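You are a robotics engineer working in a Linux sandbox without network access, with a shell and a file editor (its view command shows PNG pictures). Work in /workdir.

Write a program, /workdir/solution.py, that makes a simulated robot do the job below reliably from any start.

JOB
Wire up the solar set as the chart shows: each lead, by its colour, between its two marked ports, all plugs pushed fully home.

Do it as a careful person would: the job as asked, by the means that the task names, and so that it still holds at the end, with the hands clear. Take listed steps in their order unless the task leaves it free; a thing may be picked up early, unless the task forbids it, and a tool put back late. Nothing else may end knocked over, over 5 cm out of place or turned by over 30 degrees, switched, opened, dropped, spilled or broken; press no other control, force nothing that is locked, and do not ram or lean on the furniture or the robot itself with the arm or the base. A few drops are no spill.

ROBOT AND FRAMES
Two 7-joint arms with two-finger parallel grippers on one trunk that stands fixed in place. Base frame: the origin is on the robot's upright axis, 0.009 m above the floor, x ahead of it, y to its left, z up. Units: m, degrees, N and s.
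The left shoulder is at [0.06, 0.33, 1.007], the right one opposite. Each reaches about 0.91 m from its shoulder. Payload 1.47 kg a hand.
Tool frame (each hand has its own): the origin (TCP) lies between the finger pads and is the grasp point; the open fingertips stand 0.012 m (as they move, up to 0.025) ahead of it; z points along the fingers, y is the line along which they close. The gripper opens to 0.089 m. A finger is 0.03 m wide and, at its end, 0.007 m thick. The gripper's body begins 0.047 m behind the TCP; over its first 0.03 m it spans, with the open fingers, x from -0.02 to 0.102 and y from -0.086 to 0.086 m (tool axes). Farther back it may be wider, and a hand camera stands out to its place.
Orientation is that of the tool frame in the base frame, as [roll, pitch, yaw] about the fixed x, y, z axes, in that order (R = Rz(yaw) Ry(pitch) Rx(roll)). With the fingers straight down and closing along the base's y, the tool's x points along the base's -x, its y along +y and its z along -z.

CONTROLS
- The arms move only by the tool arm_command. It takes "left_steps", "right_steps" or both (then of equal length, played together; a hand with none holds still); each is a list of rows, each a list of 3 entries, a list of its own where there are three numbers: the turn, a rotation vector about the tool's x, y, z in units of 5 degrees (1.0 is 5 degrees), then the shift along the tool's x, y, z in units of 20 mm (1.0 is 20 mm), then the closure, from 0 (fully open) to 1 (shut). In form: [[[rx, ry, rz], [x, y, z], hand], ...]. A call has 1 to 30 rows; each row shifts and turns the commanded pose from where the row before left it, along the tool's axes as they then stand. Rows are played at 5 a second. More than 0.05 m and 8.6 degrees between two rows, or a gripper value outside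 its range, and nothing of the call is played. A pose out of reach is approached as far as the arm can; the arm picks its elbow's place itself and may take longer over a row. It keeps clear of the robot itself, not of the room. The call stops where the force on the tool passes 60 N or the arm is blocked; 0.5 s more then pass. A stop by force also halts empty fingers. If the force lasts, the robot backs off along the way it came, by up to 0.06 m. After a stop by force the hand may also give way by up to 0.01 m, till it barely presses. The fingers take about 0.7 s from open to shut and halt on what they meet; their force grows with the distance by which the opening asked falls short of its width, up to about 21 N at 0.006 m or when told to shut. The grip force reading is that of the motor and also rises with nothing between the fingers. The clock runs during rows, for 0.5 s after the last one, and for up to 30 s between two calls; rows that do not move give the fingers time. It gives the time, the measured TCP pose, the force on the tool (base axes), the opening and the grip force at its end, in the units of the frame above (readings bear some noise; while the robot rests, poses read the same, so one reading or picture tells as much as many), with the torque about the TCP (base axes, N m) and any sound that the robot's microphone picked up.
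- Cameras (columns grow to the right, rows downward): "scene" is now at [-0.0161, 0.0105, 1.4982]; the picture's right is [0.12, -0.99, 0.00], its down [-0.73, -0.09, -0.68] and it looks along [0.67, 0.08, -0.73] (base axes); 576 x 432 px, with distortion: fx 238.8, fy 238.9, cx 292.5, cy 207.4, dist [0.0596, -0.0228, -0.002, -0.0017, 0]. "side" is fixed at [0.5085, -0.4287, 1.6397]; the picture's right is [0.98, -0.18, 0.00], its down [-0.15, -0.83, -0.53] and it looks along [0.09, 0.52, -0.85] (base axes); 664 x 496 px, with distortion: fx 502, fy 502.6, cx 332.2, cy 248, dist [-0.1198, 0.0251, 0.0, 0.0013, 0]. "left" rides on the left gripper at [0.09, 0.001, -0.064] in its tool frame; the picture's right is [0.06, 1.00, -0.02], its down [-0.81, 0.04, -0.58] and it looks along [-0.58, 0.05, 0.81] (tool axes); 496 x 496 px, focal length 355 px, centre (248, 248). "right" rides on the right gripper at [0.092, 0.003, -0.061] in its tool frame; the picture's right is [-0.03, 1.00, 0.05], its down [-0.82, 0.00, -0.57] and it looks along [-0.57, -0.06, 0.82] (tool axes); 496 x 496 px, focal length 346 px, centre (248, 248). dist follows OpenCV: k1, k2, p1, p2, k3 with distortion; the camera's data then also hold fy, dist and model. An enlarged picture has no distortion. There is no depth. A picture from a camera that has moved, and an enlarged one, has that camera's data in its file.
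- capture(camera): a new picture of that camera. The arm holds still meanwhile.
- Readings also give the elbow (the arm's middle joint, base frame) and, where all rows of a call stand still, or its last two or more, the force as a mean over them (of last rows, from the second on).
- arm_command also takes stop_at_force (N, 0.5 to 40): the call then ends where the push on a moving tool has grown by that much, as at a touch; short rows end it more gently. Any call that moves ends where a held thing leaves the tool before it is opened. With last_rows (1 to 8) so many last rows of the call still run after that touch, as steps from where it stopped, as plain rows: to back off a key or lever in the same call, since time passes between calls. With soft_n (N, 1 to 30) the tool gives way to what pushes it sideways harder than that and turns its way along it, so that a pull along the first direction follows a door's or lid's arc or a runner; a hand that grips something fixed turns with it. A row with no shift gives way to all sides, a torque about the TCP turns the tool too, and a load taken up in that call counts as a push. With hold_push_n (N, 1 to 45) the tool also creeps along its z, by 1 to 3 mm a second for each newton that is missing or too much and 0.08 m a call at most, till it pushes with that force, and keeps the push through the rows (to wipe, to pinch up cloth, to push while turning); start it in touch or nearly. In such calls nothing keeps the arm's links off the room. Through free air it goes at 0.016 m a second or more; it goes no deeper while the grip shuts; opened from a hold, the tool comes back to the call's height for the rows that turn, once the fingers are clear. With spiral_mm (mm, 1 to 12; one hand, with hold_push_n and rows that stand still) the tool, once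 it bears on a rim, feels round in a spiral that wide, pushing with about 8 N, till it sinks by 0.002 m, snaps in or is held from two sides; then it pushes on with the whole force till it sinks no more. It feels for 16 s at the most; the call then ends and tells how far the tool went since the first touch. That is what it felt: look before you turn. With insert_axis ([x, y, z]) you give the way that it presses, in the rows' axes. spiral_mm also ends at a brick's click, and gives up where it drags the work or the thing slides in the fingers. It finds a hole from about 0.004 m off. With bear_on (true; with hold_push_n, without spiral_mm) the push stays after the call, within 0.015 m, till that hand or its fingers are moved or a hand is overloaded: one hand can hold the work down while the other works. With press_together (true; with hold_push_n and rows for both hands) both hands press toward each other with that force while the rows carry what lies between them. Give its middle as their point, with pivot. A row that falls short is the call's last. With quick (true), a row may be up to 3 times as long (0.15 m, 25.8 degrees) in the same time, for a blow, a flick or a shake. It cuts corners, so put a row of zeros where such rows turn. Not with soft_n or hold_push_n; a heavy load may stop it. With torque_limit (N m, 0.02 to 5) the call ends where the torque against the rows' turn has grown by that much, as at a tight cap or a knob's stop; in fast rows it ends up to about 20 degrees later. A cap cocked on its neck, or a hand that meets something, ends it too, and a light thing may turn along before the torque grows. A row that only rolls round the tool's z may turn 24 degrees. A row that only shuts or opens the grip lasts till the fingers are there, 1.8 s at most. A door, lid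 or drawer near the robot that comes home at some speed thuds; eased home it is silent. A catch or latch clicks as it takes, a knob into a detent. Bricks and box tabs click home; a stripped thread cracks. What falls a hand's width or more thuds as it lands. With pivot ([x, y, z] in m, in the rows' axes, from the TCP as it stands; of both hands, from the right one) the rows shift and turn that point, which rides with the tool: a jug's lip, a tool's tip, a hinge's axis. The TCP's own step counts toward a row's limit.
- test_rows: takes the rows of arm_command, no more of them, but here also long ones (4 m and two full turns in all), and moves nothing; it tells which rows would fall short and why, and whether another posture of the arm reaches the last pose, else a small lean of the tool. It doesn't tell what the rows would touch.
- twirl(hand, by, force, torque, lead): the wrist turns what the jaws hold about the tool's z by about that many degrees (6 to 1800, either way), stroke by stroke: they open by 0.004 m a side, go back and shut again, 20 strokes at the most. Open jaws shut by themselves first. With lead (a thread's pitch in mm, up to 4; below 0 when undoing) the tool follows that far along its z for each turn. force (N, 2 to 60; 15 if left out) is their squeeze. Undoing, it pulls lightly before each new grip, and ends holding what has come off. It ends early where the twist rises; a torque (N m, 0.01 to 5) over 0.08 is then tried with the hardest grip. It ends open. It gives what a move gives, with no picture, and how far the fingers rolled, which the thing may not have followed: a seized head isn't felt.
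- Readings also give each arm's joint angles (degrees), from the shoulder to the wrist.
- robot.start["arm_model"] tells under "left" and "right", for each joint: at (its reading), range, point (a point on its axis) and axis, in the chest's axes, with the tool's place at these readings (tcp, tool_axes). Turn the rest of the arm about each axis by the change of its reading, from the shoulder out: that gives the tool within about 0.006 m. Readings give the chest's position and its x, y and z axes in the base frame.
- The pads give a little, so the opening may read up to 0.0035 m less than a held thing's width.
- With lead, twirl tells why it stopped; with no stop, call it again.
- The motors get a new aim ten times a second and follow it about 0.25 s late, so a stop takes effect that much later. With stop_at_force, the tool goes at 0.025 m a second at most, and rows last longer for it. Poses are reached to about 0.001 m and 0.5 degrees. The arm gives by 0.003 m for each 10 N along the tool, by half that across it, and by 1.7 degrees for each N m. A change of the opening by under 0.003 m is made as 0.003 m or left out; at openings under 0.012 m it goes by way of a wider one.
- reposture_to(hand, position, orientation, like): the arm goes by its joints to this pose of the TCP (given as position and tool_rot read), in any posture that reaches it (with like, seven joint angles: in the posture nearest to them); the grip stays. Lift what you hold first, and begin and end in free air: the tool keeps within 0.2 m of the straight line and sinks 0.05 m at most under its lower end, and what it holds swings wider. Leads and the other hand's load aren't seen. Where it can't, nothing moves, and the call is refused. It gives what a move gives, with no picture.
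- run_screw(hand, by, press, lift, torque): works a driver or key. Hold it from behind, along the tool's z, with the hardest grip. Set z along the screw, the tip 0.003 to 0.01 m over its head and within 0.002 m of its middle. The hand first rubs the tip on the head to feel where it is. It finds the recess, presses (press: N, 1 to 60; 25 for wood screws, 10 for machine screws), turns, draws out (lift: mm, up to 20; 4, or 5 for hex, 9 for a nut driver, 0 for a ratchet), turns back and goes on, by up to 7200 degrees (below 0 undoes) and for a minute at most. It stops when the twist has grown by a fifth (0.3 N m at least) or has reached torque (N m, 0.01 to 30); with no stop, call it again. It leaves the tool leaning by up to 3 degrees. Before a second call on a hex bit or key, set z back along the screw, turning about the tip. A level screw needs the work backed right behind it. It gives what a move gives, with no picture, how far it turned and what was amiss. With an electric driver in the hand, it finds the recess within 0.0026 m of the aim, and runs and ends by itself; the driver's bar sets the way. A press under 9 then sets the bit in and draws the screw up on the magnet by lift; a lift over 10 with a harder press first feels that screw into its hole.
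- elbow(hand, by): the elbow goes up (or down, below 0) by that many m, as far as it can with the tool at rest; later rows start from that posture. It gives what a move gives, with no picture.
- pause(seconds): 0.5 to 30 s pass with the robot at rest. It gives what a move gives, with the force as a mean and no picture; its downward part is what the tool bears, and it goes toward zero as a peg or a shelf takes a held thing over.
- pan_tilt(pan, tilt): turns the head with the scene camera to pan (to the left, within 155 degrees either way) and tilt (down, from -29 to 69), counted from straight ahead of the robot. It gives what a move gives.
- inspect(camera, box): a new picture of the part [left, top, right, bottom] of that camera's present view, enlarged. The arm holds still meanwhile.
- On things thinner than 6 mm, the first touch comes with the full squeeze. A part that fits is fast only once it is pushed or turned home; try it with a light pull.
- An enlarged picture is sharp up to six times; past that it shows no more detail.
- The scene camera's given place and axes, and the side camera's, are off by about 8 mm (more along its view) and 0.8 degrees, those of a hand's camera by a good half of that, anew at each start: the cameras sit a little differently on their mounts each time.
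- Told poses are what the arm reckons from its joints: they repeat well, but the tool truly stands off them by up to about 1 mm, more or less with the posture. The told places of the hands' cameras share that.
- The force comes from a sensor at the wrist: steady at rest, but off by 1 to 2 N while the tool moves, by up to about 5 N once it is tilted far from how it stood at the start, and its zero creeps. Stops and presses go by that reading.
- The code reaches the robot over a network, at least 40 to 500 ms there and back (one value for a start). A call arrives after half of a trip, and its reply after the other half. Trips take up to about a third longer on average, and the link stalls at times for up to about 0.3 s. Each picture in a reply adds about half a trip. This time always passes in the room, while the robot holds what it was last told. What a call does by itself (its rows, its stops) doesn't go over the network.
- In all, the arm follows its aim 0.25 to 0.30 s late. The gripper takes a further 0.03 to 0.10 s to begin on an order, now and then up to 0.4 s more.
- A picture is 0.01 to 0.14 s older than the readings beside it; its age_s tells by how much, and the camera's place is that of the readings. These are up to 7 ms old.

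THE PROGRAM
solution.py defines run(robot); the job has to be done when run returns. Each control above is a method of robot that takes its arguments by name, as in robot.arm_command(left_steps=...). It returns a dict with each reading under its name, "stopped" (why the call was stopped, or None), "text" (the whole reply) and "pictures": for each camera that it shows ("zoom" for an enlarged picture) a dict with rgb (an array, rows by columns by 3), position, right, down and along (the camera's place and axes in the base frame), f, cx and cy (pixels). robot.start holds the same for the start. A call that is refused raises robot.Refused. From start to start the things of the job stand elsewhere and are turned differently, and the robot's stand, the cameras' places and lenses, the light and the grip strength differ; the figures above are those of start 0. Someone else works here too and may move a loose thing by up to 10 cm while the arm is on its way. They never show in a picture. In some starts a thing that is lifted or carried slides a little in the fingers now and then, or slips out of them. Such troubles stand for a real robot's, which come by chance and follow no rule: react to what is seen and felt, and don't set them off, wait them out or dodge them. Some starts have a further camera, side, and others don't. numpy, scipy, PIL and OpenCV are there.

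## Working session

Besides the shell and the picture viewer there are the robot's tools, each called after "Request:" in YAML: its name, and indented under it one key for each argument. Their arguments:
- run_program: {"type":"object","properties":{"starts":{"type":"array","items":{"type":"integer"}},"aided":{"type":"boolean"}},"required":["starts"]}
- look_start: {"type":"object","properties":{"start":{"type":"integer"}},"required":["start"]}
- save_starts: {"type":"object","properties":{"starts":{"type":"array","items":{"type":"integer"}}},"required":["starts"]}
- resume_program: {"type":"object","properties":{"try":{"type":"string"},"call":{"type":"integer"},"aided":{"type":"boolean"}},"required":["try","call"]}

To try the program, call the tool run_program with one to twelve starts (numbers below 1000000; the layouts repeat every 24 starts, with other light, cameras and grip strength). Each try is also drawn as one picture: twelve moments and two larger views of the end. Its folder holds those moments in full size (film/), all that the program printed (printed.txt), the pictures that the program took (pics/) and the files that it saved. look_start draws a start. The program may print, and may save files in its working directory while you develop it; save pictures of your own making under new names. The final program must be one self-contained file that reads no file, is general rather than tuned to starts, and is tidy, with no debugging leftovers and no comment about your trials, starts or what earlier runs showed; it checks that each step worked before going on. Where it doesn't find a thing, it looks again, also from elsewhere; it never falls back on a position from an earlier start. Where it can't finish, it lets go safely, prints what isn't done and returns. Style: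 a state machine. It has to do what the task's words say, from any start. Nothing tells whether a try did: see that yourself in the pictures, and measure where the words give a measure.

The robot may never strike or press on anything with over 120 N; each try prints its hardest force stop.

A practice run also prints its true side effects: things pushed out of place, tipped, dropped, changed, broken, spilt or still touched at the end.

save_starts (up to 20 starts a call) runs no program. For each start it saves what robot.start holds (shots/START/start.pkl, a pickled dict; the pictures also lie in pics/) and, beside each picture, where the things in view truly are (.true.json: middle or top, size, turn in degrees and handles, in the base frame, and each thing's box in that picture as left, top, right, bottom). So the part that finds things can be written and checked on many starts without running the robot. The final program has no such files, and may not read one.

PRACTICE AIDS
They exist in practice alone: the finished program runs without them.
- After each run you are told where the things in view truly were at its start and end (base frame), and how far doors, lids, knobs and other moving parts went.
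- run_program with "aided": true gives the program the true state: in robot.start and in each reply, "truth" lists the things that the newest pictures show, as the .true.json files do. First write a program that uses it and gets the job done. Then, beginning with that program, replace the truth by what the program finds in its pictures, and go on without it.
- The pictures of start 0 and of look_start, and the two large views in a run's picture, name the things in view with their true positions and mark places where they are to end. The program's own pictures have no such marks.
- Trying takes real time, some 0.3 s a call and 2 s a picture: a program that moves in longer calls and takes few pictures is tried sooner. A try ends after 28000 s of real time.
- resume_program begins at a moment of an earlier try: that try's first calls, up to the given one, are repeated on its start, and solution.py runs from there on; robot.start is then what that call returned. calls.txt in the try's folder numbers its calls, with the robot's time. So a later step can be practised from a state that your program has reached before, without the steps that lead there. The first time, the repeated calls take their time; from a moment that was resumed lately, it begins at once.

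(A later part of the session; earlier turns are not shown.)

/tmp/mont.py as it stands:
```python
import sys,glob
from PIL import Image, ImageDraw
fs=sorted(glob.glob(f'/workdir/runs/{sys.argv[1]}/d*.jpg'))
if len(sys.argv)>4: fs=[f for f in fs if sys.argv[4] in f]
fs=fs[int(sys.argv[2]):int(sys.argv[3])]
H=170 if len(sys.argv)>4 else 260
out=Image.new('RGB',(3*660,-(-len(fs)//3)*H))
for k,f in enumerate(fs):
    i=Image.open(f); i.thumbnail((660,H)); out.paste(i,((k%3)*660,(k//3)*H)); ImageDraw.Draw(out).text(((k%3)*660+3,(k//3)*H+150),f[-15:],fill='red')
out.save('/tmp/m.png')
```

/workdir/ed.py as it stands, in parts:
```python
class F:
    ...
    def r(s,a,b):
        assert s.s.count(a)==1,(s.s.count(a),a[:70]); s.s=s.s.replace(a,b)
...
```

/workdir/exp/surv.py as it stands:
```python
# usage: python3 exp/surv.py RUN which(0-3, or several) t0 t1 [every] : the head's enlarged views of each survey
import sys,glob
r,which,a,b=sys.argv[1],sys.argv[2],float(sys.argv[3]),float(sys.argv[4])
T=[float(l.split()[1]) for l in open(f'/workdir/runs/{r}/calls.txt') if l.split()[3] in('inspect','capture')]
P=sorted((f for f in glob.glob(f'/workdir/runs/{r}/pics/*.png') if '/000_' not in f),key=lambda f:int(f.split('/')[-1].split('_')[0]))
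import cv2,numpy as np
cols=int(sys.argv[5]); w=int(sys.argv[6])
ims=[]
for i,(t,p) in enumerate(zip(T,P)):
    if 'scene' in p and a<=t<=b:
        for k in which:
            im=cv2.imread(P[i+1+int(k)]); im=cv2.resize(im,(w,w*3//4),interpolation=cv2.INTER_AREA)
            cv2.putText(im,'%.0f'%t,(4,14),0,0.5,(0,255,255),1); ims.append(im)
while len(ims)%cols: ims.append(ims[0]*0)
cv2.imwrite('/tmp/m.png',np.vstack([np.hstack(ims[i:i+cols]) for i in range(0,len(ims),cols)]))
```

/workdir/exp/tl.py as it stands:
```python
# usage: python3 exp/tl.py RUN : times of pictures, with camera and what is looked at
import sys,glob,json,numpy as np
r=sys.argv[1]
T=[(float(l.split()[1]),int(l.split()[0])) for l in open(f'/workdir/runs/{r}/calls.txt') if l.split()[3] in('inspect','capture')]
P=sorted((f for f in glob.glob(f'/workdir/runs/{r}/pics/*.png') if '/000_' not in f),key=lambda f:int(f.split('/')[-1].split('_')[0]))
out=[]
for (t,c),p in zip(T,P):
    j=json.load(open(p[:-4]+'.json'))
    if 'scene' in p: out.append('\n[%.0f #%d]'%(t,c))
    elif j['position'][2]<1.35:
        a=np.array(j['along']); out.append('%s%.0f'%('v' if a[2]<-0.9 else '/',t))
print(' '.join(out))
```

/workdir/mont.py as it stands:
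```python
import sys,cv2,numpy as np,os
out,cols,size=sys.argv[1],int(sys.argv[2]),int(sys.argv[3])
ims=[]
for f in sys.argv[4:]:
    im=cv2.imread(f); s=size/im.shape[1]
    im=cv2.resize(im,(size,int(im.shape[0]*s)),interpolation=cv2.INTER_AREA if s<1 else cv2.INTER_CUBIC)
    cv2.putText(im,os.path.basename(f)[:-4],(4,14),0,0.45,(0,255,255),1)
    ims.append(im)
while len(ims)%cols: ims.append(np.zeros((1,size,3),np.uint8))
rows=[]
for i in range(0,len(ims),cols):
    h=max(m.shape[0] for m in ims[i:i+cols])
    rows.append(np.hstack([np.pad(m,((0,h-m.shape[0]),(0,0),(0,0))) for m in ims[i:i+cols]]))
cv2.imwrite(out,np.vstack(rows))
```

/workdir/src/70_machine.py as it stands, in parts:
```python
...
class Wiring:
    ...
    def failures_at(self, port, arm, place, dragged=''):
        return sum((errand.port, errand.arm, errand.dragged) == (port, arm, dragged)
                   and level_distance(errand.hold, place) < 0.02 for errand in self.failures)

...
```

```bash
cd /workdir; python3 tale.py 067; cut -c1-170 runs/067_start161/log.txt | grep -v "^\[[0-9]*\] >> " | head -70; python3 /tmp/mont.py 067_start161 0 15 survey
```

```text
161: 0dout.P 1Hout 2Hout 3Hout!down 4Hout!down 5Hout!down 6Hout!down 7Hout!down 8Hout!down 9Hout!along 10Hout!along 11dout.yel 12dout.P PRESS PRESS
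[1448] pic 1
[1448] choose [('yellow', 'OUT', 'l', 'P', 8.9)]
[1456] looped True
[1456] drag yellow True False [0.3376 0.1825 0.006 ] [0.2476 0.1582 0.006 ] turn -35 skew -0 tilt 20 crowd 0
[1468] touch 0.3273 0.7417 [ 0.8 -0.1  0.7] True
[1471] drag width 0.0117 [ 0.6 -0.3  0.5]
[1477] overbend 90
[1499] pic 3
[1499] choose [('yellow', 'OUT', 'l', 'H', -0.2), ('yellow', 'OUT', 'l', 'yel', 7.5), ('yellow', 'OUT', 'l', 'yel', 8.1), ('yellow', 'OUT', 'l', 'yel', 6.7)]
[1513] touch -1.6984 0.7396 [0.7 0.  0.6] True
[1534] pic 4
[1534] choose [('yellow', 'OUT', 'l', 'H', 0.8), ('yellow', 'OUT', 'l', 'yel', 7.2), ('yellow', 'OUT', 'l', 'yel', 7.5), ('yellow', 'OUT', 'l', 'yel', 9.0)]
[1551] touch -1.9984 0.7393 [ 0.  -0.1  0.5] True
[1573] pic 5
[1573] choose [('yellow', 'OUT', 'l', 'H', -0.7), ('yellow', 'OUT', 'l', 'yel', 8.1), ('yellow', 'OUT', 'l', 'yel', 8.7), ('yellow', 'OUT', 'l', 'yel', 10.2)]
[1587] touch 6.6733 0.748 [ 1.1 -1.2  2.5] True
[1587] SETBACK the fingers did not come down on the table 
[1599] pic 6
[1599] choose [('yellow', 'OUT', 'l', 'H', 1.8), ('yellow', 'OUT', 'l', 'yel', 6.7), ('yellow', 'OUT', 'l', 'yel', 9.6), ('yellow', 'OUT', 'l', 'yel', 11.7)]
[1612] touch 7.2901 0.7486 [ 1.6 -2.1  2.3] True
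[1612] SETBACK the fingers did not come down on the table 
[1624] pic 7
[1624] choose [('yellow', 'OUT', 'l', 'H', 1.5), ('yellow', 'OUT', 'l', 'yel', 7.7), ('yellow', 'OUT', 'l', 'yel', 12.4), ('yellow', 'OUT', 'l', 'yel', 9.9)]
[1638] touch 7.49 0.7488 [ 1.3 -1.3  2.1] True
[1638] SETBACK the fingers did not come down on the table 
[1651] pic 8
[1651] choose [('yellow', 'OUT', 'l', 'H', 2.1), ('yellow', 'OUT', 'l', 'yel', 10.6), ('yellow', 'OUT', 'l', 'yel', 10.7), ('yellow', 'OUT', 'l', 'yel', 11.0)]
[1664] touch 7.0788 0.7484 [ 1.4 -1.1  2.4] True
[1664] SETBACK the fingers did not come down on the table 
[1676] pic 9
[1676] choose [('yellow', 'OUT', 'l', 'H', 4.0), ('yellow', 'OUT', 'l', 'yel', 10.4), ('yellow', 'OUT', 'l', 'yel', 9.6), ('yellow', 'OUT', 'l', 'yel', 7.9)]
[1689] touch 5.8957 0.7472 [ 1.4 -1.3  2.7] True
[1689] SETBACK the fingers did not come down on the table 
[1701] pic 10
[1701] choose [('yellow', 'OUT', 'l', 'H', 4.6), ('yellow', 'OUT', 'l', 'yel', 7.8), ('yellow', 'OUT', 'l', 'yel', 11.2), ('yellow', 'OUT', 'l', 'yel', 13.3)]
[1715] touch 6.8844 0.7482 [ 1.3 -1.2  2.3] True
[1715] SETBACK the fingers did not come down on the table 
[1728] pic 11
[1728] choose [('yellow', 'OUT', 'l', 'H', 6.7), ('yellow', 'OUT', 'l', 'yel', 8.6), ('yellow', 'OUT', 'l', 'yel', 13.4), ('yellow', 'OUT', 'l', 'yel', 10.9)]
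[1742] touch 1.6844 0.743 [ 1.1 -0.9  2.3] True
[1745] STOP {'stop_at_force': 6} [0.6568 0.3174 0.7752] [ 1.1 -2.8  2.3] stopped in row 3 (left hand): the force on the tool changed by as much
[1747] SETBACK the yellow lead did not come along 
[1760] pic 12
[1760] choose [('yellow', 'OUT', 'l', 'H', 7.5), ('yellow', 'OUT', 'l', 'yel', 8.1), ('yellow', 'OUT', 'l', 'yel', 12.8), ('yellow', 'OUT', 'l', 'yel', 13.6)]
[1774] touch -1.6864 0.7397 [ 0.9 -0.4  0.6] True
[1778] STOP {'stop_at_force': 6} [0.6564 0.3199 0.7709] [ 1.6 -3.   1.1] stopped in row 5 (left hand): the force on the tool changed by as much
[1779] SETBACK the yellow lead did not come along 
[1792] pic 13
[1792] choose [('yellow', 'OUT', 'l', 'H', 8.3), ('yellow', 'OUT', 'l', 'yel', 9.7), ('yellow', 'OUT', 'l', 'yel', 8.1), ('yellow', 'OUT', 'l', 'yel', 10.8)]
[1802] drag yellow False False [0.2601 0.1653 0.006 ] [0.3501 0.1135 0.006 ] turn 35 skew 0 tilt 20 crowd 0
[1812] touch 0.5369 0.7419 [0.3 0.  0.6] True
[1814] drag width 0.0029 [0.7 0.2 0.2]
[1830] STOP {'stop_at_force': 8} [0.6189 0.4187 0.8704] [ 0.9 -2.2 -2.7] stopped in row 2 (left hand): the force on the tool changed by as much
[1843] pic 15
[1843] choose [('yellow', 'OUT', 'l', 'P', 7.7)]
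[1852] looped True
[1852] drag yellow True False [0.3649 0.1174 0.006 ] [0.3049 0.1565 0.006 ] turn -35 skew 0 tilt 20 crowd 0
[1861] touch 0.3272 0.7417 [ 0.9 -0.2  0.3] True
[1864] drag width 0.0127 [ 1.2 -0.2  0.7]
[1869] overbend 90
[1891] pic 17
[1891] choose []
[1906] gap CHARGE CONTROLLER SOLAR True 142.0 0.9875 False
[1916] boot 0.0127 [ 0.4 -0.9  1.7]
[1925] push [-30.6   1.7   1.1] []
[1927] pressed [ 1.6116 -0.5412  0.039 ] []
[1945] gap CHARGE CONTROLLER SOLAR True 141.0 0.3217 False
[1955] gap CHARGE CONTROLLER BATTERY True 141.0 0.8122 False
[1964] boot 0.0127 [ 0.7 -0.3  0.4]
[1974] push [-30.8   1.2   1.4] []
```

View /tmp/m.png

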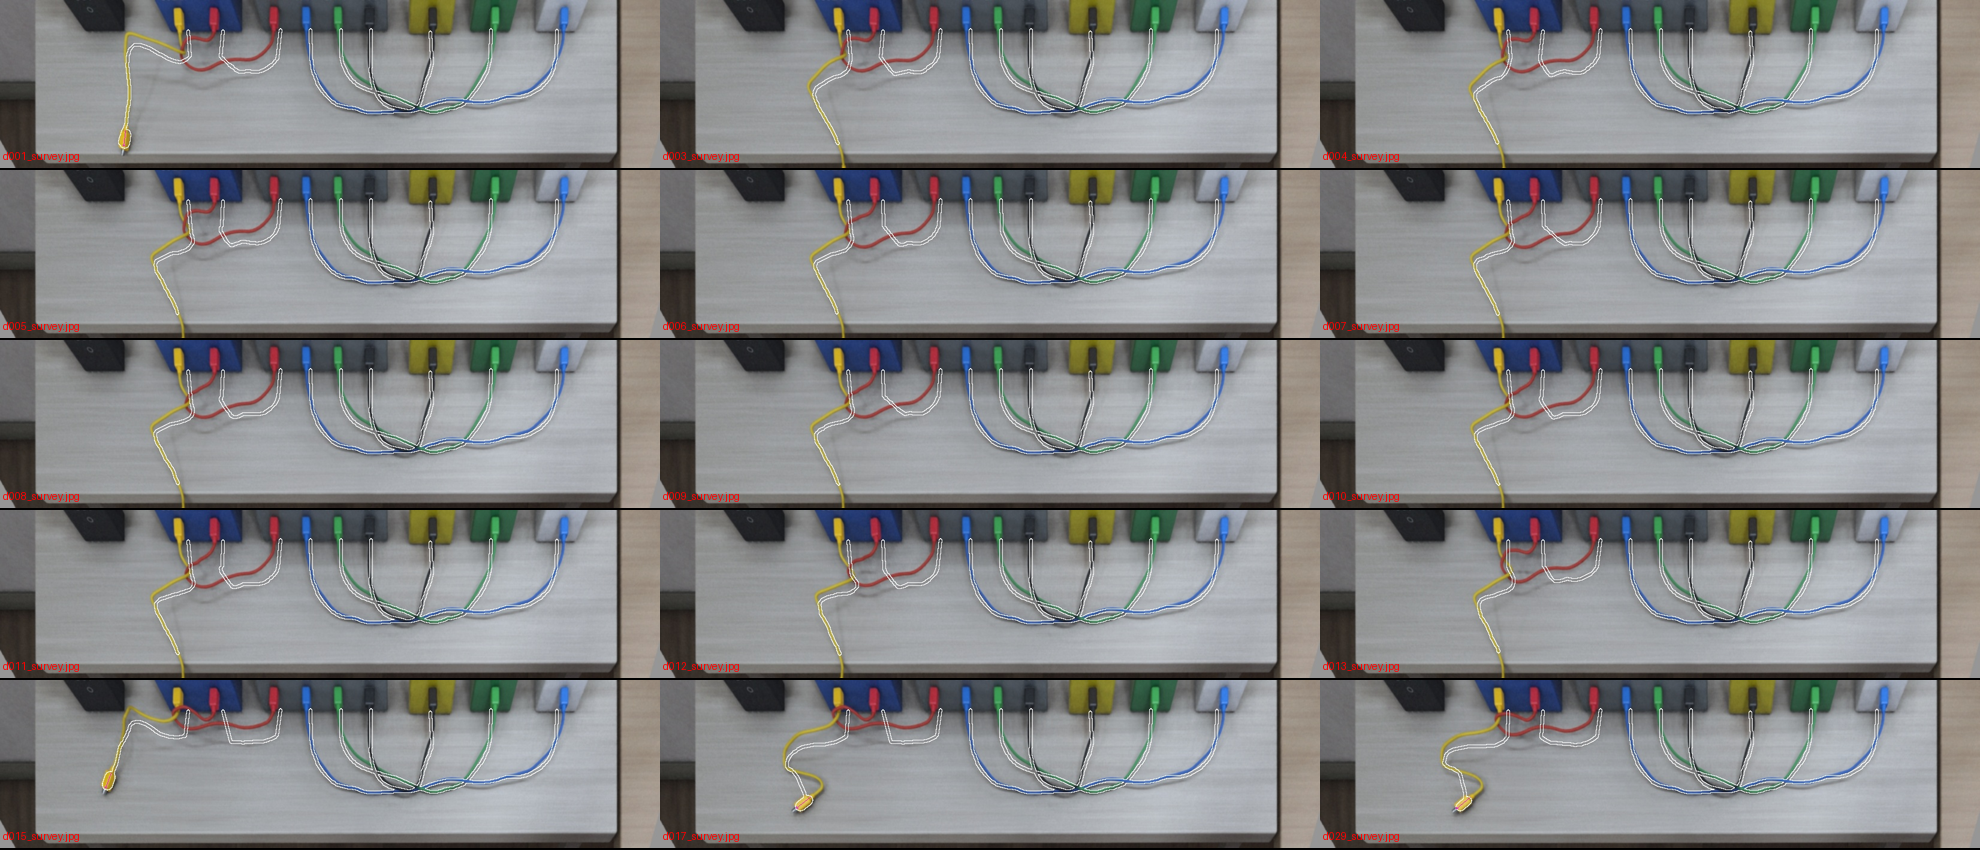

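```bash
cd /workdir && cp src_062/40_leads.py src/40_leads.py && cp src_062/70_machine.py src/70_machine.py && python3 - <<'E'
from ed import F
with F('70') as f:
    f.r("""                self.crowded.add(errand.port)
""","""                self.crowded.add(errand.port)
                errand.port.cramped_at.append(plug.middle)
""")
    f.r("cost += self.failures_at(port, arm, way[0][0], port.colour) + self.chance","cost += 3 * self.failures_at(port, arm, way[0][0], port.colour) + self.chance")
    f.r("MOST_ATTEMPTS = 20 ","MOST_ATTEMPTS = 25 ")
E
diff -r src_062 src; rm -rf src_068; cp -r src src_068; sh final.sh; python3 exp/unused.py solution.py; cp solution.py final_068.py; wc -l solution.py; grep -n "open(\|DBG\|pickle\|truth" solution.py; python3 -c "import solution; print(solution.run)"; head -30 solution.py
```

```text
diff -r src_062/32_ports.py src/32_ports.py
28a29
>     cramped_at: list = field(default_factory=list)  # places where the fingers found no room beside its plug
diff -r src_062/60_grips.py src/60_grips.py
125a126
>     cramped = sum(max(1 - level_distance(plug.middle, place) / 0.06, 0) for place in port.cramped_at[1:])
127c128
<             + max(0.045 - bench.table_margin(plug.middle), 0) * 150 + crowd / 70
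---
>             + max(0.045 - bench.table_margin(plug.middle), 0) * 150 + crowd / 70 + min(cramped, 3)
diff -r src_062/70_machine.py src/70_machine.py
5c5
< MOST_ATTEMPTS = 20          # for one port, pulling its lead into the open included
---
> MOST_ATTEMPTS = 25          # for one port, pulling its lead into the open included
352c352
<                 cost += self.failures_at(port, arm, way[0][0], port.colour) + self.chance(port) - 18 * hanging
---
>                 cost += 3 * self.failures_at(port, arm, way[0][0], port.colour) + self.chance(port) - 18 * hanging
522a523
>                 errand.port.cramped_at.append(plug.middle)
0
undefined []
2505 solution.py
<function run at 0x7f1494430e00>
"""Wires up the solar set: finds the ports, reads the chart, then plugs in each lead and sees that it is home.

The state machine is the class Wiring at the end; what comes before it sees, plans and moves for it.
"""
import contextlib
import functools
import itertools
import re
from dataclasses import dataclass, field

import cv2
import numpy as np
from PIL import Image, ImageDraw, ImageFont
from scipy import ndimage
from scipy.optimize import least_squares, linear_sum_assignment
from scipy.signal import fftconvolve
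from scipy.sparse import csgraph
from scipy.spatial.transform import Rotation

UP = np.array([0.0, 0.0, 1.0])
MM = 0.001


class Setback(Exception):
    """A step did not work; the state machine recovers and tries another way."""


# ---------------------------------------------------------------- geometry

def unit(v):
```

Request:
run_program:
  starts: [168,169,170,171,172,173,174,175,176,177,178,179]

```text
start 168: the program ran to its end; ended at 1043 s after 925 calls; force stops 0; side effects: none; picture: runs/068_start168/film.png
truly, at the start (base frame, m): yellow lead middle [0.524, 0.368, 0.734]; yellow plug middle [0.5, 0.51, 0.737], turned 9.0 degrees; yellow plug middle [0.541, 0.229, 0.737], turned -157.0 degrees; red lead middle [0.585, 0.328, 0.734]; red plug middle [0.569, 0.463, 0.737], turned -19.0 degrees; red plug middle [0.632, 0.199, 0.737], turned -137.0 degrees; blue lead middle [0.551, 0.073, 0.734]; blue plug middle [0.497, 0.351, 0.737], turned 9.0 degrees; blue plug middle [0.565, -0.209, 0.737], turned -176.0 degrees; green lead middle [0.614, -0.032, 0.734]; green plug middle [0.634, 0.164, 0.737], turned -1.0 degrees; green plug middle [0.651, -0.213, 0.737], turned -142.0 degrees; black lead middle [0.671, -0.095, 0.734]; black plug middle [0.681, 0.042, 0.736], turned -23.0 degrees; black plug middle [0.68, -0.234, 0.736], turned -167.0 degrees
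truly, at the end (base frame, m): yellow lead middle [0.565, 0.417, 0.76]; yellow plug middle [0.629, 0.488, 0.769], turned -83.0 degrees; yellow plug middle [0.645, 0.348, 0.769], turned -83.0 degrees; red lead middle [0.583, 0.243, 0.756]; red plug middle [0.652, 0.291, 0.77], turned -82.0 degrees; red plug middle [0.665, 0.195, 0.769], turned -83.0 degrees; blue lead middle [0.594, -0.069, 0.746]; blue plug middle [0.671, 0.146, 0.769], turned -82.0 degrees; blue plug middle [0.72, -0.261, 0.77], turned -83.0 degrees; green lead middle [0.609, -0.04, 0.751]; green plug middle [0.677, 0.096, 0.769], turned -83.0 degrees; green plug middle [0.707, -0.152, 0.769], turned -83.0 degrees; black lead middle [0.615, -0.029, 0.761]; black plug middle [0.683, 0.047, 0.769], turned -84.0 degrees; black plug middle [0.69, -0.053, 0.772], turned -82.0 degrees

start 169: the program ran to its end; ended at 1331 s after 1030 calls; force stops 0; side effects: none; picture: runs/068_start169/film.png
truly, at the start (base frame, m): yellow lead middle [0.608, 0.244, 0.751]; yellow plug middle [0.612, 0.385, 0.754], turned -20.0 degrees; yellow plug middle [0.643, 0.103, 0.754], turned -161.0 degrees; red lead middle [0.664, 0.141, 0.751]; red plug middle [0.716, 0.271, 0.754], turned -35.0 degrees; red plug middle [0.652, 0.003, 0.754], turned -163.0 degrees; blue lead middle [0.624, -0.083, 0.75]; blue plug middle [0.556, 0.194, 0.754], turned 14.0 degrees; blue plug middle [0.69, -0.361, 0.754], turned -167.0 degrees; green lead middle [0.609, -0.202, 0.752]; green plug middle [0.643, -0.012, 0.754], turned 11.0 degrees; green plug middle [0.603, -0.39, 0.754], turned -160.0 degrees; black lead middle [0.621, -0.282, 0.751]; black plug middle [0.664, -0.143, 0.753], turned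 -26.0 degrees; black plug middle [0.644, -0.419, 0.752], turned -158.0 degrees
truly, at the end (base frame, m): yellow lead middle [0.624, 0.253, 0.776]; yellow plug middle [0.695, 0.322, 0.785], turned -90.0 degrees; yellow plug middle [0.696, 0.181, 0.786], turned -89.0 degrees; red lead middle [0.623, 0.083, 0.776]; red plug middle [0.697, 0.123, 0.786], turned -89.0 degrees; red plug middle [0.7, 0.026, 0.786], turned -89.0 degrees; blue lead middle [0.602, -0.228, 0.762]; blue plug middle [0.701, -0.023, 0.786], turned -89.0 degrees; blue plug middle [0.707, -0.433, 0.785], turned -89.0 degrees; green lead middle [0.623, -0.202, 0.764]; green plug middle [0.702, -0.073, 0.786], turned -89.0 degrees; green plug middle [0.705, -0.323, 0.786], turned -89.0 degrees; black lead middle [0.622, -0.179, 0.778]; black plug middle [0.703, -0.122, 0.786], turned -89.0 degrees; black plug middle [0.7, -0.223, 0.787], turned -88.0 degrees

start 170: the program ran to its end; ended at 1648 s after 1090 calls; force stops 0; side effects: none; picture: runs/068_start170/film.png
truly, at the start (base frame, m): yellow lead middle [0.56, 0.536, 0.737]; yellow plug middle [0.505, 0.667, 0.74], turned 14.0 degrees; yellow plug middle [0.636, 0.417, 0.74], turned -172.0 degrees; red lead middle [0.566, 0.461, 0.739]; red plug middle [0.607, 0.597, 0.74], turned -26.0 degrees; red plug middle [0.58, 0.322, 0.74], turned -151.0 degrees; blue lead middle [0.555, 0.147, 0.737]; blue plug middle [0.493, 0.406, 0.74], turned -21.0 degrees; blue plug middle [0.607, -0.124, 0.74], turned -175.0 degrees; green lead middle [0.641, -0.001, 0.737]; green plug middle [0.632, 0.195, 0.74], turned 15.0 degrees; green plug middle [0.693, -0.189, 0.74], turned -153.0 degrees; black lead middle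 [0.64, 0.096, 0.74]; black plug middle [0.684, 0.227, 0.738], turned -6.0 degrees; black plug middle [0.685, -0.018, 0.739], turned -128.0 degrees
truly, at the end (base frame, m): yellow lead middle [0.548, 0.534, 0.769]; yellow plug middle [0.606, 0.615, 0.773], turned 103.0 degrees; yellow plug middle [0.635, 0.478, 0.773], turned 102.0 degrees; red lead middle [0.582, 0.366, 0.762]; red plug middle [0.648, 0.421, 0.772], turned -78.0 degrees; red plug middle [0.67, 0.328, 0.773], turned -77.0 degrees; blue lead middle [0.625, 0.055, 0.748]; blue plug middle [0.681, 0.278, 0.772], turned -76.0 degrees; blue plug middle [0.77, -0.121, 0.772], turned -78.0 degrees; green lead middle [0.639, 0.091, 0.753]; green plug middle [0.692, 0.229, 0.773], turned -76.0 degrees; green plug middle [0.746, -0.014, 0.773], turned -79.0 degrees; black lead middle [0.636, 0.112, 0.763]; black plug middle [0.703, 0.18, 0.772], turned -76.0 degrees; black plug middle [0.722, 0.082, 0.772], turned -76.0 degrees

start 171: the program ran to its end; ended at 1171 s after 1009 calls; force stops 0; side effects: none; picture: runs/068_start171/film.png
truly, at the start (base frame, m): yellow lead middle [0.662, -0.149, 0.753]; yellow plug middle [0.754, -0.04, 0.756], turned -39.0 degrees; yellow plug middle [0.58, -0.258, 0.756], turned 113.0 degrees; red lead middle [0.678, -0.162, 0.753]; red plug middle [0.77, -0.063, 0.756], turned -57.0 degrees; red plug middle [0.65, -0.297, 0.756], turned 179.0 degrees; blue lead middle [0.453, -0.344, 0.752]; blue plug middle [0.592, -0.155, 0.756], turned -94.0 degrees; blue plug middle [0.287, -0.533, 0.756], turned 111.0 degrees; green lead middle [0.395, -0.523, 0.752]; green plug middle [0.532, -0.381, 0.756], turned -36.0 degrees; green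 plug middle [0.239, -0.644, 0.756], turned 127.0 degrees; black lead middle [0.408, -0.559, 0.752]; black plug middle [0.528, -0.471, 0.754], turned -63.0 degrees; black plug middle [0.324, -0.678, 0.754], turned 156.0 degrees
truly, at the end (base frame, m): yellow lead middle [0.734, -0.109, 0.774]; yellow plug middle [0.83, -0.101, 0.789], turned -126.0 degrees; yellow plug middle [0.745, -0.211, 0.79], turned -127.0 degrees; red lead middle [0.621, -0.244, 0.779]; red plug middle [0.709, -0.259, 0.789], turned -127.0 degrees; red plug middle [0.652, -0.332, 0.789], turned -127.0 degrees; blue lead middle [0.419, -0.476, 0.766]; blue plug middle [0.621, -0.373, 0.789], turned -128.0 degrees; blue plug middle [0.37, -0.698, 0.789], turned -128.0 degrees; green lead middle [0.445, -0.462, 0.77]; green plug middle [0.589, -0.414, 0.789], turned -127.0 degrees; green plug middle [0.437, -0.611, 0.79], turned -128.0 degrees; black lead middle [0.461, -0.448, 0.781]; black plug middle [0.558, -0.454, 0.79], turned -129.0 degrees; black plug middle [0.496, -0.531, 0.79], turned -126.0 degrees

start 172: the program ran to its end; ended at 1607 s after 1266 calls; force stops 0; side effects: none; picture: runs/068_start172/film.png
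truly, at the start (base frame, m): yellow lead middle [0.651, 0.195, 0.743]; yellow plug middle [0.68, 0.335, 0.746], turned 4.0 degrees; yellow plug middle [0.626, 0.051, 0.746], turned 174.0 degrees; red lead middle [0.677, 0.036, 0.743]; red plug middle [0.676, 0.18, 0.746], turned 14.0 degrees; red plug middle [0.651, -0.105, 0.746], turned 156.0 degrees; blue lead middle [0.526, 0.01, 0.743]; blue plug middle [0.59, 0.262, 0.746], turned -66.0 degrees; blue plug middle [0.524, -0.254, 0.746], turned -135.0 degrees; green lead middle [0.561, -0.24, 0.743]; green plug middle [0.563, -0.041, 0.746], turned 1.0 degrees; green plug middle [0.528, -0.437, 0.746], turned 176.0 degrees; black lead middle [0.625, -0.333, 0.743]; black plug middle [0.674, -0.191, 0.745], turned -17.0 degrees; black plug middle [0.578, -0.473, 0.745], turned 172.0 degrees
truly, at the end (base frame, m): yellow lead middle [0.662, 0.211, 0.769]; yellow plug middle [0.738, 0.277, 0.78], turned -98.0 degrees; yellow plug middle [0.718, 0.138, 0.78], turned -98.0 degrees; red lead middle [0.626, 0.05, 0.779]; red plug middle [0.709, 0.08, 0.78], turned 134.0 degrees; red plug middle [0.696, -0.013, 0.78], turned 176.0 degrees; blue lead middle [0.558, -0.249, 0.754]; blue plug middle [0.689, -0.063, 0.779], turned -99.0 degrees; blue plug middle [0.63, -0.47, 0.781], turned -98.0 degrees; green lead middle [0.581, -0.225, 0.76]; green plug middle [0.682, -0.114, 0.78], turned -98.0 degrees; green plug middle [0.646, -0.361, 0.78], turned -98.0 degrees; black lead middle [0.61, -0.226, 0.757]; black plug middle [0.719, -0.223, 0.745], turned -106.0 degrees; black plug middle [0.657, -0.262, 0.781], turned -96.0 degrees
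Not done: no plug is home in HOUSE BATTERY USB

start 173: the program ran to its end; ended at 1378 s after 970 calls; force stops 0; side effects: none; picture: runs/068_start173/film.png
truly, at the start (base frame, m): yellow lead middle [0.744, -0.105, 0.737]; yellow plug middle [0.851, -0.007, 0.738], turned -49.0 degrees; yellow plug middle [0.643, -0.208, 0.739], turned 138.0 degrees; red lead middle [0.702, -0.158, 0.738]; red plug middle [0.766, -0.03, 0.738], turned -22.0 degrees; red plug middle [0.641, -0.285, 0.738], turned 143.0 degrees; blue lead middle [0.602, -0.326, 0.735]; blue plug middle [0.68, -0.075, 0.738], turned -38.0 degrees; blue plug middle [0.493, -0.57, 0.738], turned 132.0 degrees; green lead middle [0.404, -0.484, 0.735]; green plug middle [0.553, -0.367, 0.738], turned -62.0 degrees; green plug middle [0.34, -0.658, 0.738], turned 176.0 degrees; black lead middle [0.405, -0.565, 0.735]; black plug middle [0.485, -0.456, 0.736], turned -50.0 degrees; black plug middle [0.438, -0.68, 0.737], turned -136.0 degrees
truly, at the end (base frame, m): yellow lead middle [0.732, -0.122, 0.762]; yellow plug middle [0.836, -0.093, 0.769], turned -122.0 degrees; yellow plug middle [0.754, -0.209, 0.769], turned -124.0 degrees; red lead middle [0.636, -0.25, 0.757]; red plug middle [0.722, -0.254, 0.769], turned -125.0 degrees; red plug middle [0.667, -0.337, 0.769], turned -125.0 degrees; blue lead middle [0.466, -0.479, 0.745]; blue plug middle [0.639, -0.377, 0.769], turned -125.0 degrees; blue plug middle [0.404, -0.712, 0.77], turned -125.0 degrees; green lead middle [0.471, -0.472, 0.752]; green plug middle [0.612, -0.417, 0.769], turned -125.0 degrees; green plug middle [0.467, -0.622, 0.769], turned -125.0 degrees; black lead middle [0.482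, -0.455, 0.762]; black plug middle [0.584, -0.456, 0.769], turned -125.0 degrees; black plug middle [0.517, -0.535, 0.775], turned -125.0 degrees

start 174: the program ran to its end; ended at 1429 s after 1219 calls; force stops 0; side effects: none; picture: runs/068_start174/film.png
truly, at the start (base frame, m): yellow lead middle [0.66, 0.318, 0.745]; yellow plug middle [0.651, 0.463, 0.748], turned 2.0 degrees; yellow plug middle [0.665, 0.173, 0.748], turned 176.0 degrees; red lead middle [0.641, 0.177, 0.745]; red plug middle [0.628, 0.322, 0.748], turned 6.0 degrees; red plug middle [0.652, 0.032, 0.748], turned -176.0 degrees; blue lead middle [0.529, 0.027, 0.743]; blue plug middle [0.571, 0.308, 0.748], turned -11.0 degrees; blue plug middle [0.557, -0.239, 0.748], turned -138.0 degrees; green lead middle [0.611, -0.141, 0.745]; green plug middle [0.62, 0.059, 0.748], turned -15.0 degrees; green plug middle [0.581, -0.334, 0.748], turned 147.0 degrees; black lead middle [0.634, -0.243, 0.746]; black plug middle [0.652, -0.106, 0.746], turned -24.0 degrees; black plug middle [0.689, -0.375, 0.747], turned -155.0 degrees
truly, at the end (base frame, m): yellow lead middle [0.62, 0.338, 0.771]; yellow plug middle [0.692, 0.407, 0.78], turned -88.0 degrees; yellow plug middle [0.695, 0.267, 0.78], turned -89.0 degrees; red lead middle [0.621, 0.164, 0.769]; red plug middle [0.697, 0.208, 0.78], turned -88.0 degrees; red plug middle [0.701, 0.113, 0.78], turned -88.0 degrees; blue lead middle [0.611, -0.142, 0.757]; blue plug middle [0.702, 0.063, 0.781], turned -88.0 degrees; blue plug middle [0.715, -0.347, 0.78], turned -88.0 degrees; green lead middle [0.624, -0.119, 0.761]; green plug middle [0.704, 0.012, 0.78], turned -88.0 degrees; green plug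 middle [0.711, -0.237, 0.781], turned -89.0 degrees; black lead middle [0.625, -0.09, 0.772]; black plug middle [0.705, -0.038, 0.78], turned -89.0 degrees; black plug middle [0.702, -0.137, 0.784], turned -88.0 degrees

start 175: the program ran to its end; ended at 1500 s after 1282 calls; force stops 0; side effects: none; picture: runs/068_start175/film.png
truly, at the start (base frame, m): yellow lead middle [0.67, 0.204, 0.75]; yellow plug middle [0.651, 0.343, 0.752], turned -11.0 degrees; yellow plug middle [0.663, 0.075, 0.751], turned 135.0 degrees; red lead middle [0.645, 0.322, 0.748]; red plug middle [0.638, 0.467, 0.751], turned 3.0 degrees; red plug middle [0.652, 0.177, 0.751], turned -177.0 degrees; blue lead middle [0.561, 0.033, 0.748]; blue plug middle [0.614, 0.312, 0.751], turned -16.0 degrees; blue plug middle [0.522, -0.25, 0.751], turned 176.0 degrees; green lead middle [0.606, -0.136, 0.748]; green plug middle [0.639, 0.048, 0.751], turned -55.0 degrees; green plug middle [0.59, -0.335, 0.751], turned 168.0 degrees; black lead middle [0.629, -0.241, 0.748]; black plug middle [0.68, -0.101, 0.75], turned -29.0 degrees; black plug middle [0.615, -0.387, 0.75], turned 179.0 degrees
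truly, at the end (base frame, m): yellow lead middle [0.623, 0.356, 0.779]; yellow plug middle [0.691, 0.412, 0.784], turned -89.0 degrees; yellow plug middle [0.69, 0.271, 0.784], turned -91.0 degrees; red lead middle [0.616, 0.166, 0.774]; red plug middle [0.691, 0.213, 0.784], turned -90.0 degrees; red plug middle [0.694, 0.116, 0.783], turned -89.0 degrees; blue lead middle [0.599, -0.136, 0.76]; blue plug middle [0.694, 0.066, 0.784], turned -89.0 degrees; blue plug middle [0.696, -0.343, 0.783], turned -91.0 degrees; green lead middle [0.613, -0.11, 0.764]; green plug middle [0.695, 0.016, 0.784], turned -89.0 degrees; green plug middle [0.696, -0.233, 0.784], turned -90.0 degrees; black lead middle [0.621, -0.101, 0.773]; black plug middle [0.695, -0.033, 0.783], turned -89.0 degrees; black plug middle [0.694, -0.134, 0.782], turned -89.0 degrees

start 176: the program ran to its end; ended at 1043 s after 915 calls; force stops 0; side effects: none; picture: runs/068_start176/film.png
truly, at the start (base frame, m): yellow lead middle [0.576, -0.258, 0.74]; yellow plug middle [0.592, -0.12, 0.743], turned -3.0 degrees; yellow plug middle [0.498, -0.33, 0.743], turned 97.0 degrees; red lead middle [0.602, -0.311, 0.74]; red plug middle [0.711, -0.215, 0.743], turned -45.0 degrees; red plug middle [0.484, -0.396, 0.743], turned 124.0 degrees; blue lead middle [0.385, -0.405, 0.739]; blue plug middle [0.566, -0.184, 0.743], turned -40.0 degrees; blue plug middle [0.191, -0.615, 0.743], turned 138.0 degrees; green lead middle [0.304, -0.583, 0.74]; green plug middle [0.437, -0.438, 0.743], turned -33.0 degrees; green plug middle [0.139, -0.695, 0.743], turned 117.0 degrees; black lead middle [0.373, -0.6, 0.739]; black plug middle [0.444, -0.479, 0.741], turned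 -16.0 degrees; black plug middle [0.27, -0.7, 0.741], turned 141.0 degrees
truly, at the end (base frame, m): yellow lead middle [0.669, -0.182, 0.768]; yellow plug middle [0.762, -0.181, 0.776], turned -130.0 degrees; yellow plug middle [0.671, -0.288, 0.776], turned -130.0 degrees; red lead middle [0.547, -0.315, 0.768]; red plug middle [0.633, -0.332, 0.776], turned -130.0 degrees; red plug middle [0.573, -0.406, 0.776], turned -130.0 degrees; blue lead middle [0.331, -0.535, 0.752]; blue plug middle [0.541, -0.445, 0.776], turned -130.0 degrees; blue plug middle [0.276, -0.759, 0.776], turned -130.0 degrees; green lead middle [0.362, -0.527, 0.757]; green plug middle [0.508, -0.484, 0.776], turned -130.0 degrees; green plug middle [0.347, -0.674, 0.776], turned -130.0 degrees; black lead middle [0.377, -0.514, 0.768]; black plug middle [0.476, -0.522, 0.776], turned -130.0 degrees; black plug middle [0.408, -0.595, 0.778], turned -130.0 degrees

start 177: the program ran to its end; ended at 1468 s after 1150 calls; force stops 0; side effects: none; picture: runs/068_start177/film.png
truly, at the start (base frame, m): yellow lead middle [0.709, 0.275, 0.74]; yellow plug middle [0.706, 0.412, 0.742], turned 28.0 degrees; yellow plug middle [0.681, 0.135, 0.742], turned 176.0 degrees; red lead middle [0.609, 0.289, 0.74]; red plug middle [0.671, 0.416, 0.742], turned -35.0 degrees; red plug middle [0.613, 0.152, 0.742], turned -158.0 degrees; blue lead middle [0.559, 0.049, 0.739]; blue plug middle [0.552, 0.309, 0.742], turned -32.0 degrees; blue plug middle [0.563, -0.222, 0.742], turned 174.0 degrees; green lead middle [0.609, -0.203, 0.739]; green plug middle [0.646, -0.009, 0.742], turned -12.0 degrees; green plug middle [0.63, -0.393, 0.742], turned -155.0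 degrees; black lead middle [0.704, -0.082, 0.739]; black plug middle [0.648, 0.048, 0.741], turned 41.0 degrees; black plug middle [0.686, -0.223, 0.741], turned 155.0 degrees
truly, at the end (base frame, m): yellow lead middle [0.641, 0.363, 0.763]; yellow plug middle [0.712, 0.433, 0.774], turned -89.0 degrees; yellow plug middle [0.71, 0.291, 0.774], turned -90.0 degrees; red lead middle [0.635, 0.188, 0.766]; red plug middle [0.711, 0.235, 0.774], turned -90.0 degrees; red plug middle [0.713, 0.136, 0.774], turned -90.0 degrees; blue lead middle [0.611, -0.118, 0.751]; blue plug middle [0.713, 0.087, 0.774], turned -90.0 degrees; blue plug middle [0.713, -0.322, 0.774], turned -90.0 degrees; green lead middle [0.627, -0.089, 0.766]; green plug middle [0.713, 0.038, 0.774], turned -90.0 degrees; green plug middle [0.713, -0.212, 0.774], turned -90.0 degrees; black lead middle [0.632, -0.067, 0.764]; black plug middle [0.713, -0.01, 0.774], turned -90.0 degrees; black plug middle [0.708, -0.112, 0.775], turned -90.0 degrees

start 178: the program ran to its end; ended at 1290 s after 1073 calls; force stops 0; side effects: none; picture: runs/068_start178/film.png
truly, at the start (base frame, m): yellow lead middle [0.575, 0.143, 0.75]; yellow plug middle [0.567, 0.287, 0.752], turned 4.0 degrees; yellow plug middle [0.584, -0.002, 0.752], turned -177.0 degrees; red lead middle [0.676, 0.119, 0.75]; red plug middle [0.7, 0.253, 0.752], turned -20.0 degrees; red plug middle [0.678, -0.021, 0.752], turned 180.0 degrees; blue lead middle [0.585, -0.081, 0.749]; blue plug middle [0.624, 0.201, 0.752], turned -8.0 degrees; blue plug middle [0.542, -0.363, 0.752], turned 172.0 degrees; green lead middle [0.617, -0.305, 0.749]; green plug middle [0.692, -0.123, 0.752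], turned -32.0 degrees; green plug middle [0.562, -0.49, 0.752], turned 177.0 degrees; black lead middle [0.61, -0.317, 0.751]; black plug middle [0.585, -0.172, 0.751], turned 3.0 degrees; black plug middle [0.633, -0.451, 0.751], turned 152.0 degrees
truly, at the end (base frame, m): yellow lead middle [0.642, 0.226, 0.777]; yellow plug middle [0.719, 0.289, 0.784], turned -94.0 degrees; yellow plug middle [0.707, 0.148, 0.784], turned -94.0 degrees; red lead middle [0.626, 0.057, 0.775]; red plug middle [0.703, 0.092, 0.784], turned -95.0 degrees; red plug middle [0.698, -0.007, 0.784], turned -94.0 degrees; blue lead middle [0.578, -0.252, 0.761]; blue plug middle [0.695, -0.056, 0.784], turned -94.0 degrees; blue plug middle [0.665, -0.464, 0.784], turned -94.0 degrees; green lead middle [0.6, -0.23, 0.769]; green plug middle [0.692, -0.104, 0.784], turned -93.0 degrees; green plug middle [0.673, -0.354, 0.784], turned -94.0 degrees; black lead middle [0.608, -0.208, 0.767]; black plug middle [0.688, -0.153, 0.783], turned -94.0 degrees; black plug middle [0.677, -0.254, 0.784], turned -95.0 degrees

start 179: the program ran to its end; ended at 1243 s after 1002 calls; force stops 0; side effects: none; picture: runs/068_start179/film.png
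truly, at the start (base frame, m): yellow lead middle [0.616, 0.4, 0.746]; yellow plug middle [0.578, 0.531, 0.748], turned 43.0 degrees; yellow plug middle [0.619, 0.256, 0.748], turned -174.0 degrees; red lead middle [0.628, 0.269, 0.748]; red plug middle [0.578, 0.402, 0.749], turned 6.0 degrees; red plug middle [0.692, 0.146, 0.748], turned -140.0 degrees; blue lead middle [0.674, 0.148, 0.745]; blue plug middle [0.643, 0.423, 0.748], turned -3.0 degrees; blue plug middle [0.694, -0.127, 0.748], turned -160.0 degrees; green lead middle [0.607, -0.104, 0.745]; green plug middle [0.546, 0.08, 0.748], turned 40.0 degrees; green plug middle [0.623, -0.3, 0.748], turned 167.0 degrees; black lead middle [0.64, -0.117, 0.745]; black plug middle [0.644, 0.025, 0.747], turned -16.0 degrees; black plug middle [0.693, -0.244, 0.747], turned -163.0 degrees
truly, at the end (base frame, m): yellow lead middle [0.625, 0.409, 0.771]; yellow plug middle [0.696, 0.481, 0.781], turned -88.0 degrees; yellow plug middle [0.7, 0.34, 0.781], turned -88.0 degrees; red lead middle [0.634, 0.214, 0.769]; red plug middle [0.701, 0.282, 0.781], turned -89.0 degrees; red plug middle [0.705, 0.186, 0.781], turned -87.0 degrees; blue lead middle [0.649, -0.04, 0.761]; blue plug middle [0.707, 0.136, 0.782], turned -89.0 degrees; blue plug middle [0.719, -0.274, 0.781], turned 92.0 degrees; green lead middle [0.627, -0.045, 0.766]; green plug middle [0.708, 0.086, 0.781], turned -88.0 degrees; green plug middle [0.715, -0.164, 0.781], turned -88.0 degrees; black lead middle [0.633, -0.023, 0.764]; black plug middle [0.71, 0.035, 0.781], turned -88.0 degrees; black plug middle [0.71, -0.064, 0.781], turned -88.0 degrees
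```

```bash
cd /workdir; cmp solution.py final_068.py; python3 exp/tl.py 068_start172 2>&1 | tail -50 | cut -c1-200; ls runs/068_start172/film | tr '\n' ' '; python3 exp/surv.py 068_start172 1 0 1700 4 480 2>&1 | tail -3
```

```text
[8 #3] 
[11 #8] /18 /21 v24 v28 /31 /34 /38 /42 v45 v49 v52 v56 v62 /65 v69 /73 v86 v90 v93 v96 /99 /103 /106 /109 v112 v115 v119 v124 v136 v139 v142 /146 v152 v155 
[161 #155] v172 
[203 #181] v213 
[219 #193] v231 v234 v239 v253 v271 v272 v298 
[304 #252] v313 
[346 #278] v357 
[378 #302] v386 
[421 #328] v431 
[463 #355] v472 v487 v496 v496 v524 
[531 #408] v539 v552 v561 v561 v590 
[598 #459] v605 v608 v614 v628 v637 v637 v665 
[671 #518] v679 v682 v688 
[694 #538] v705 v708 v713 v717 v721 v734 v748 v749 v771 
[777 #599] v785 
[791 #611] v800 
[830 #638] v840 
[873 #665] v883 
[916 #693] v926 
[960 #722] v970 v982 v992 v992 v1020 
[1026 #772] v1033 v1036 v1041 v1053 v1063 v1063 v1090 
[1096 #828] v1104 v1108 v1114 v1138 v1150 v1151 v1177 
[1185 #892] v1192 
[1198 #904] v1205 
[1235 #930] v1245 
[1251 #943] v1260 
[1291 #969] v1298 v1311 v1328 v1328 v1358 
[1365 #1019] v1372 v1373 v1376 v1376 v1381 v1385 
[1388 #1045] v1395 v1395 v1399 v1399 v1402 v1403 v1413 v1417 
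[1420 #1079] v1428 v1428 v1432 v1432 v1436 v1436 v1441 v1445 
[1449 #1110] v1456 v1460 v1463 v1494 v1498 v1502 v1506 v1509 v1512 v1515 v1518 v1521 v1524 v1528 v1531 v1534 v1538 v1541 v1556 v1560 v1563 v1567 v1571 v1574 v1577 v1580 v1585 v1588 v1592 v1596 
[1605 #1262]
00_0s.png 01_66s.png 02_182s.png 03_320s.png 04_487s.png 05_671s.png 06_830s.png 07_1154s.png 08_1235s.png 09_1361s.png 10_1449s.png 11_1607s.png 
```

View /workdir/runs/068_start172/film.png

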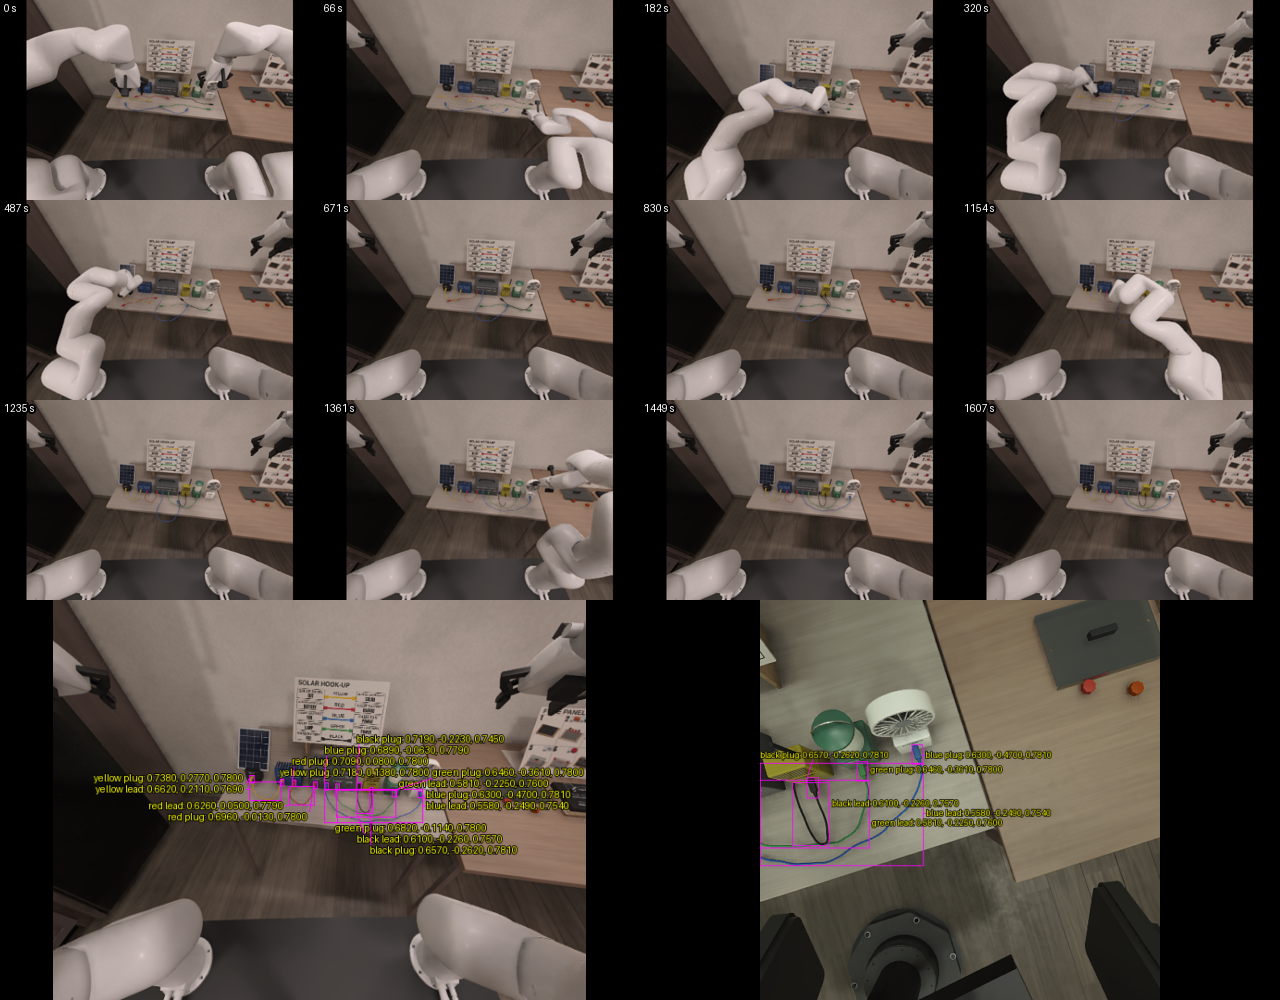

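```bash
cd /workdir; python3 exp/surv.py 068_start172 2 150 1000 4 480 2>&1 | tail -3; cat exp/replay.py; cat exp/surv.py
```

```text
import sys,glob,json,re,os; sys.path.insert(0,'/workdir')
from solution import *
import solution
class R:
    Refused=KeyError
LOG=[]
solution.DBG.log=staticmethod(lambda *a: LOG.append(a)); solution.DBG.survey=staticmethod(lambda w:0)
def pic(p):
    d=json.load(open(p+'.json')); d['rgb']=cv2.imread(p+'.png')[...,::-1]; return d
def states(run,only=None):
    num=lambda p:int(os.path.basename(p).split('_')[0])
    zooms=sorted(map(num,glob.glob(run+'/pics/*_zoom.png'))); snaps=sorted(glob.glob(run+'/snap_*.pkl'))
    scenes=sorted(map(num,glob.glob(run+'/pics/*_scene.png')))[-len(snaps):]
    for k,(f,n) in enumerate(zip(snaps,scenes)):
        if only is not None and k not in only: continue
        w=solution.DBG.restore(R(),f); t=solution.DBG.t; b=w.bench
        views=[View(pic(run+'/pics/%03d_zoom'%z),b.head.fix) for z in [z for z in zooms if z>n][:4]]
        b.table_edges=b.table_edges or b.find_table_edges(views)
        w.take_stock(b.top_view(views,b.spot(0,0.09,5*MM),1.1,0.28,MM))
        yield k,t,w
# usage: python3 exp/surv.py RUN which(0-3, or several) t0 t1 [every] : the head's enlarged views of each survey
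import sys,glob
r,which,a,b=sys.argv[1],sys.argv[2],float(sys.argv[3]),float(sys.argv[4])
T=[float(l.split()[1]) for l in open(f'/workdir/runs/{r}/calls.txt') if l.split()[3] in('inspect','capture')]
P=sorted((f for f in glob.glob(f'/workdir/runs/{r}/pics/*.png') if '/000_' not in f),key=lambda f:int(f.split('/')[-1].split('_')[0]))
import cv2,numpy as np
cols=int(sys.argv[5]); w=int(sys.argv[6])
ims=[]
for i,(t,p) in enumerate(zip(T,P)):
    if 'scene' in p and a<=t<=b:
        for k in which:
            im=cv2.imread(P[i+1+int(k)]); im=cv2.resize(im,(w,w*3//4),interpolation=cv2.INTER_AREA)
            cv2.putText(im,'%.0f'%t,(4,14),0,0.5,(0,255,255),1); ims.append(im)
while len(ims)%cols: ims.append(ims[0]*0)
cv2.imwrite('/tmp/m.png',np.vstack([np.hstack(ims[i:i+cols]) for i in range(0,len(ims),cols)]))
```

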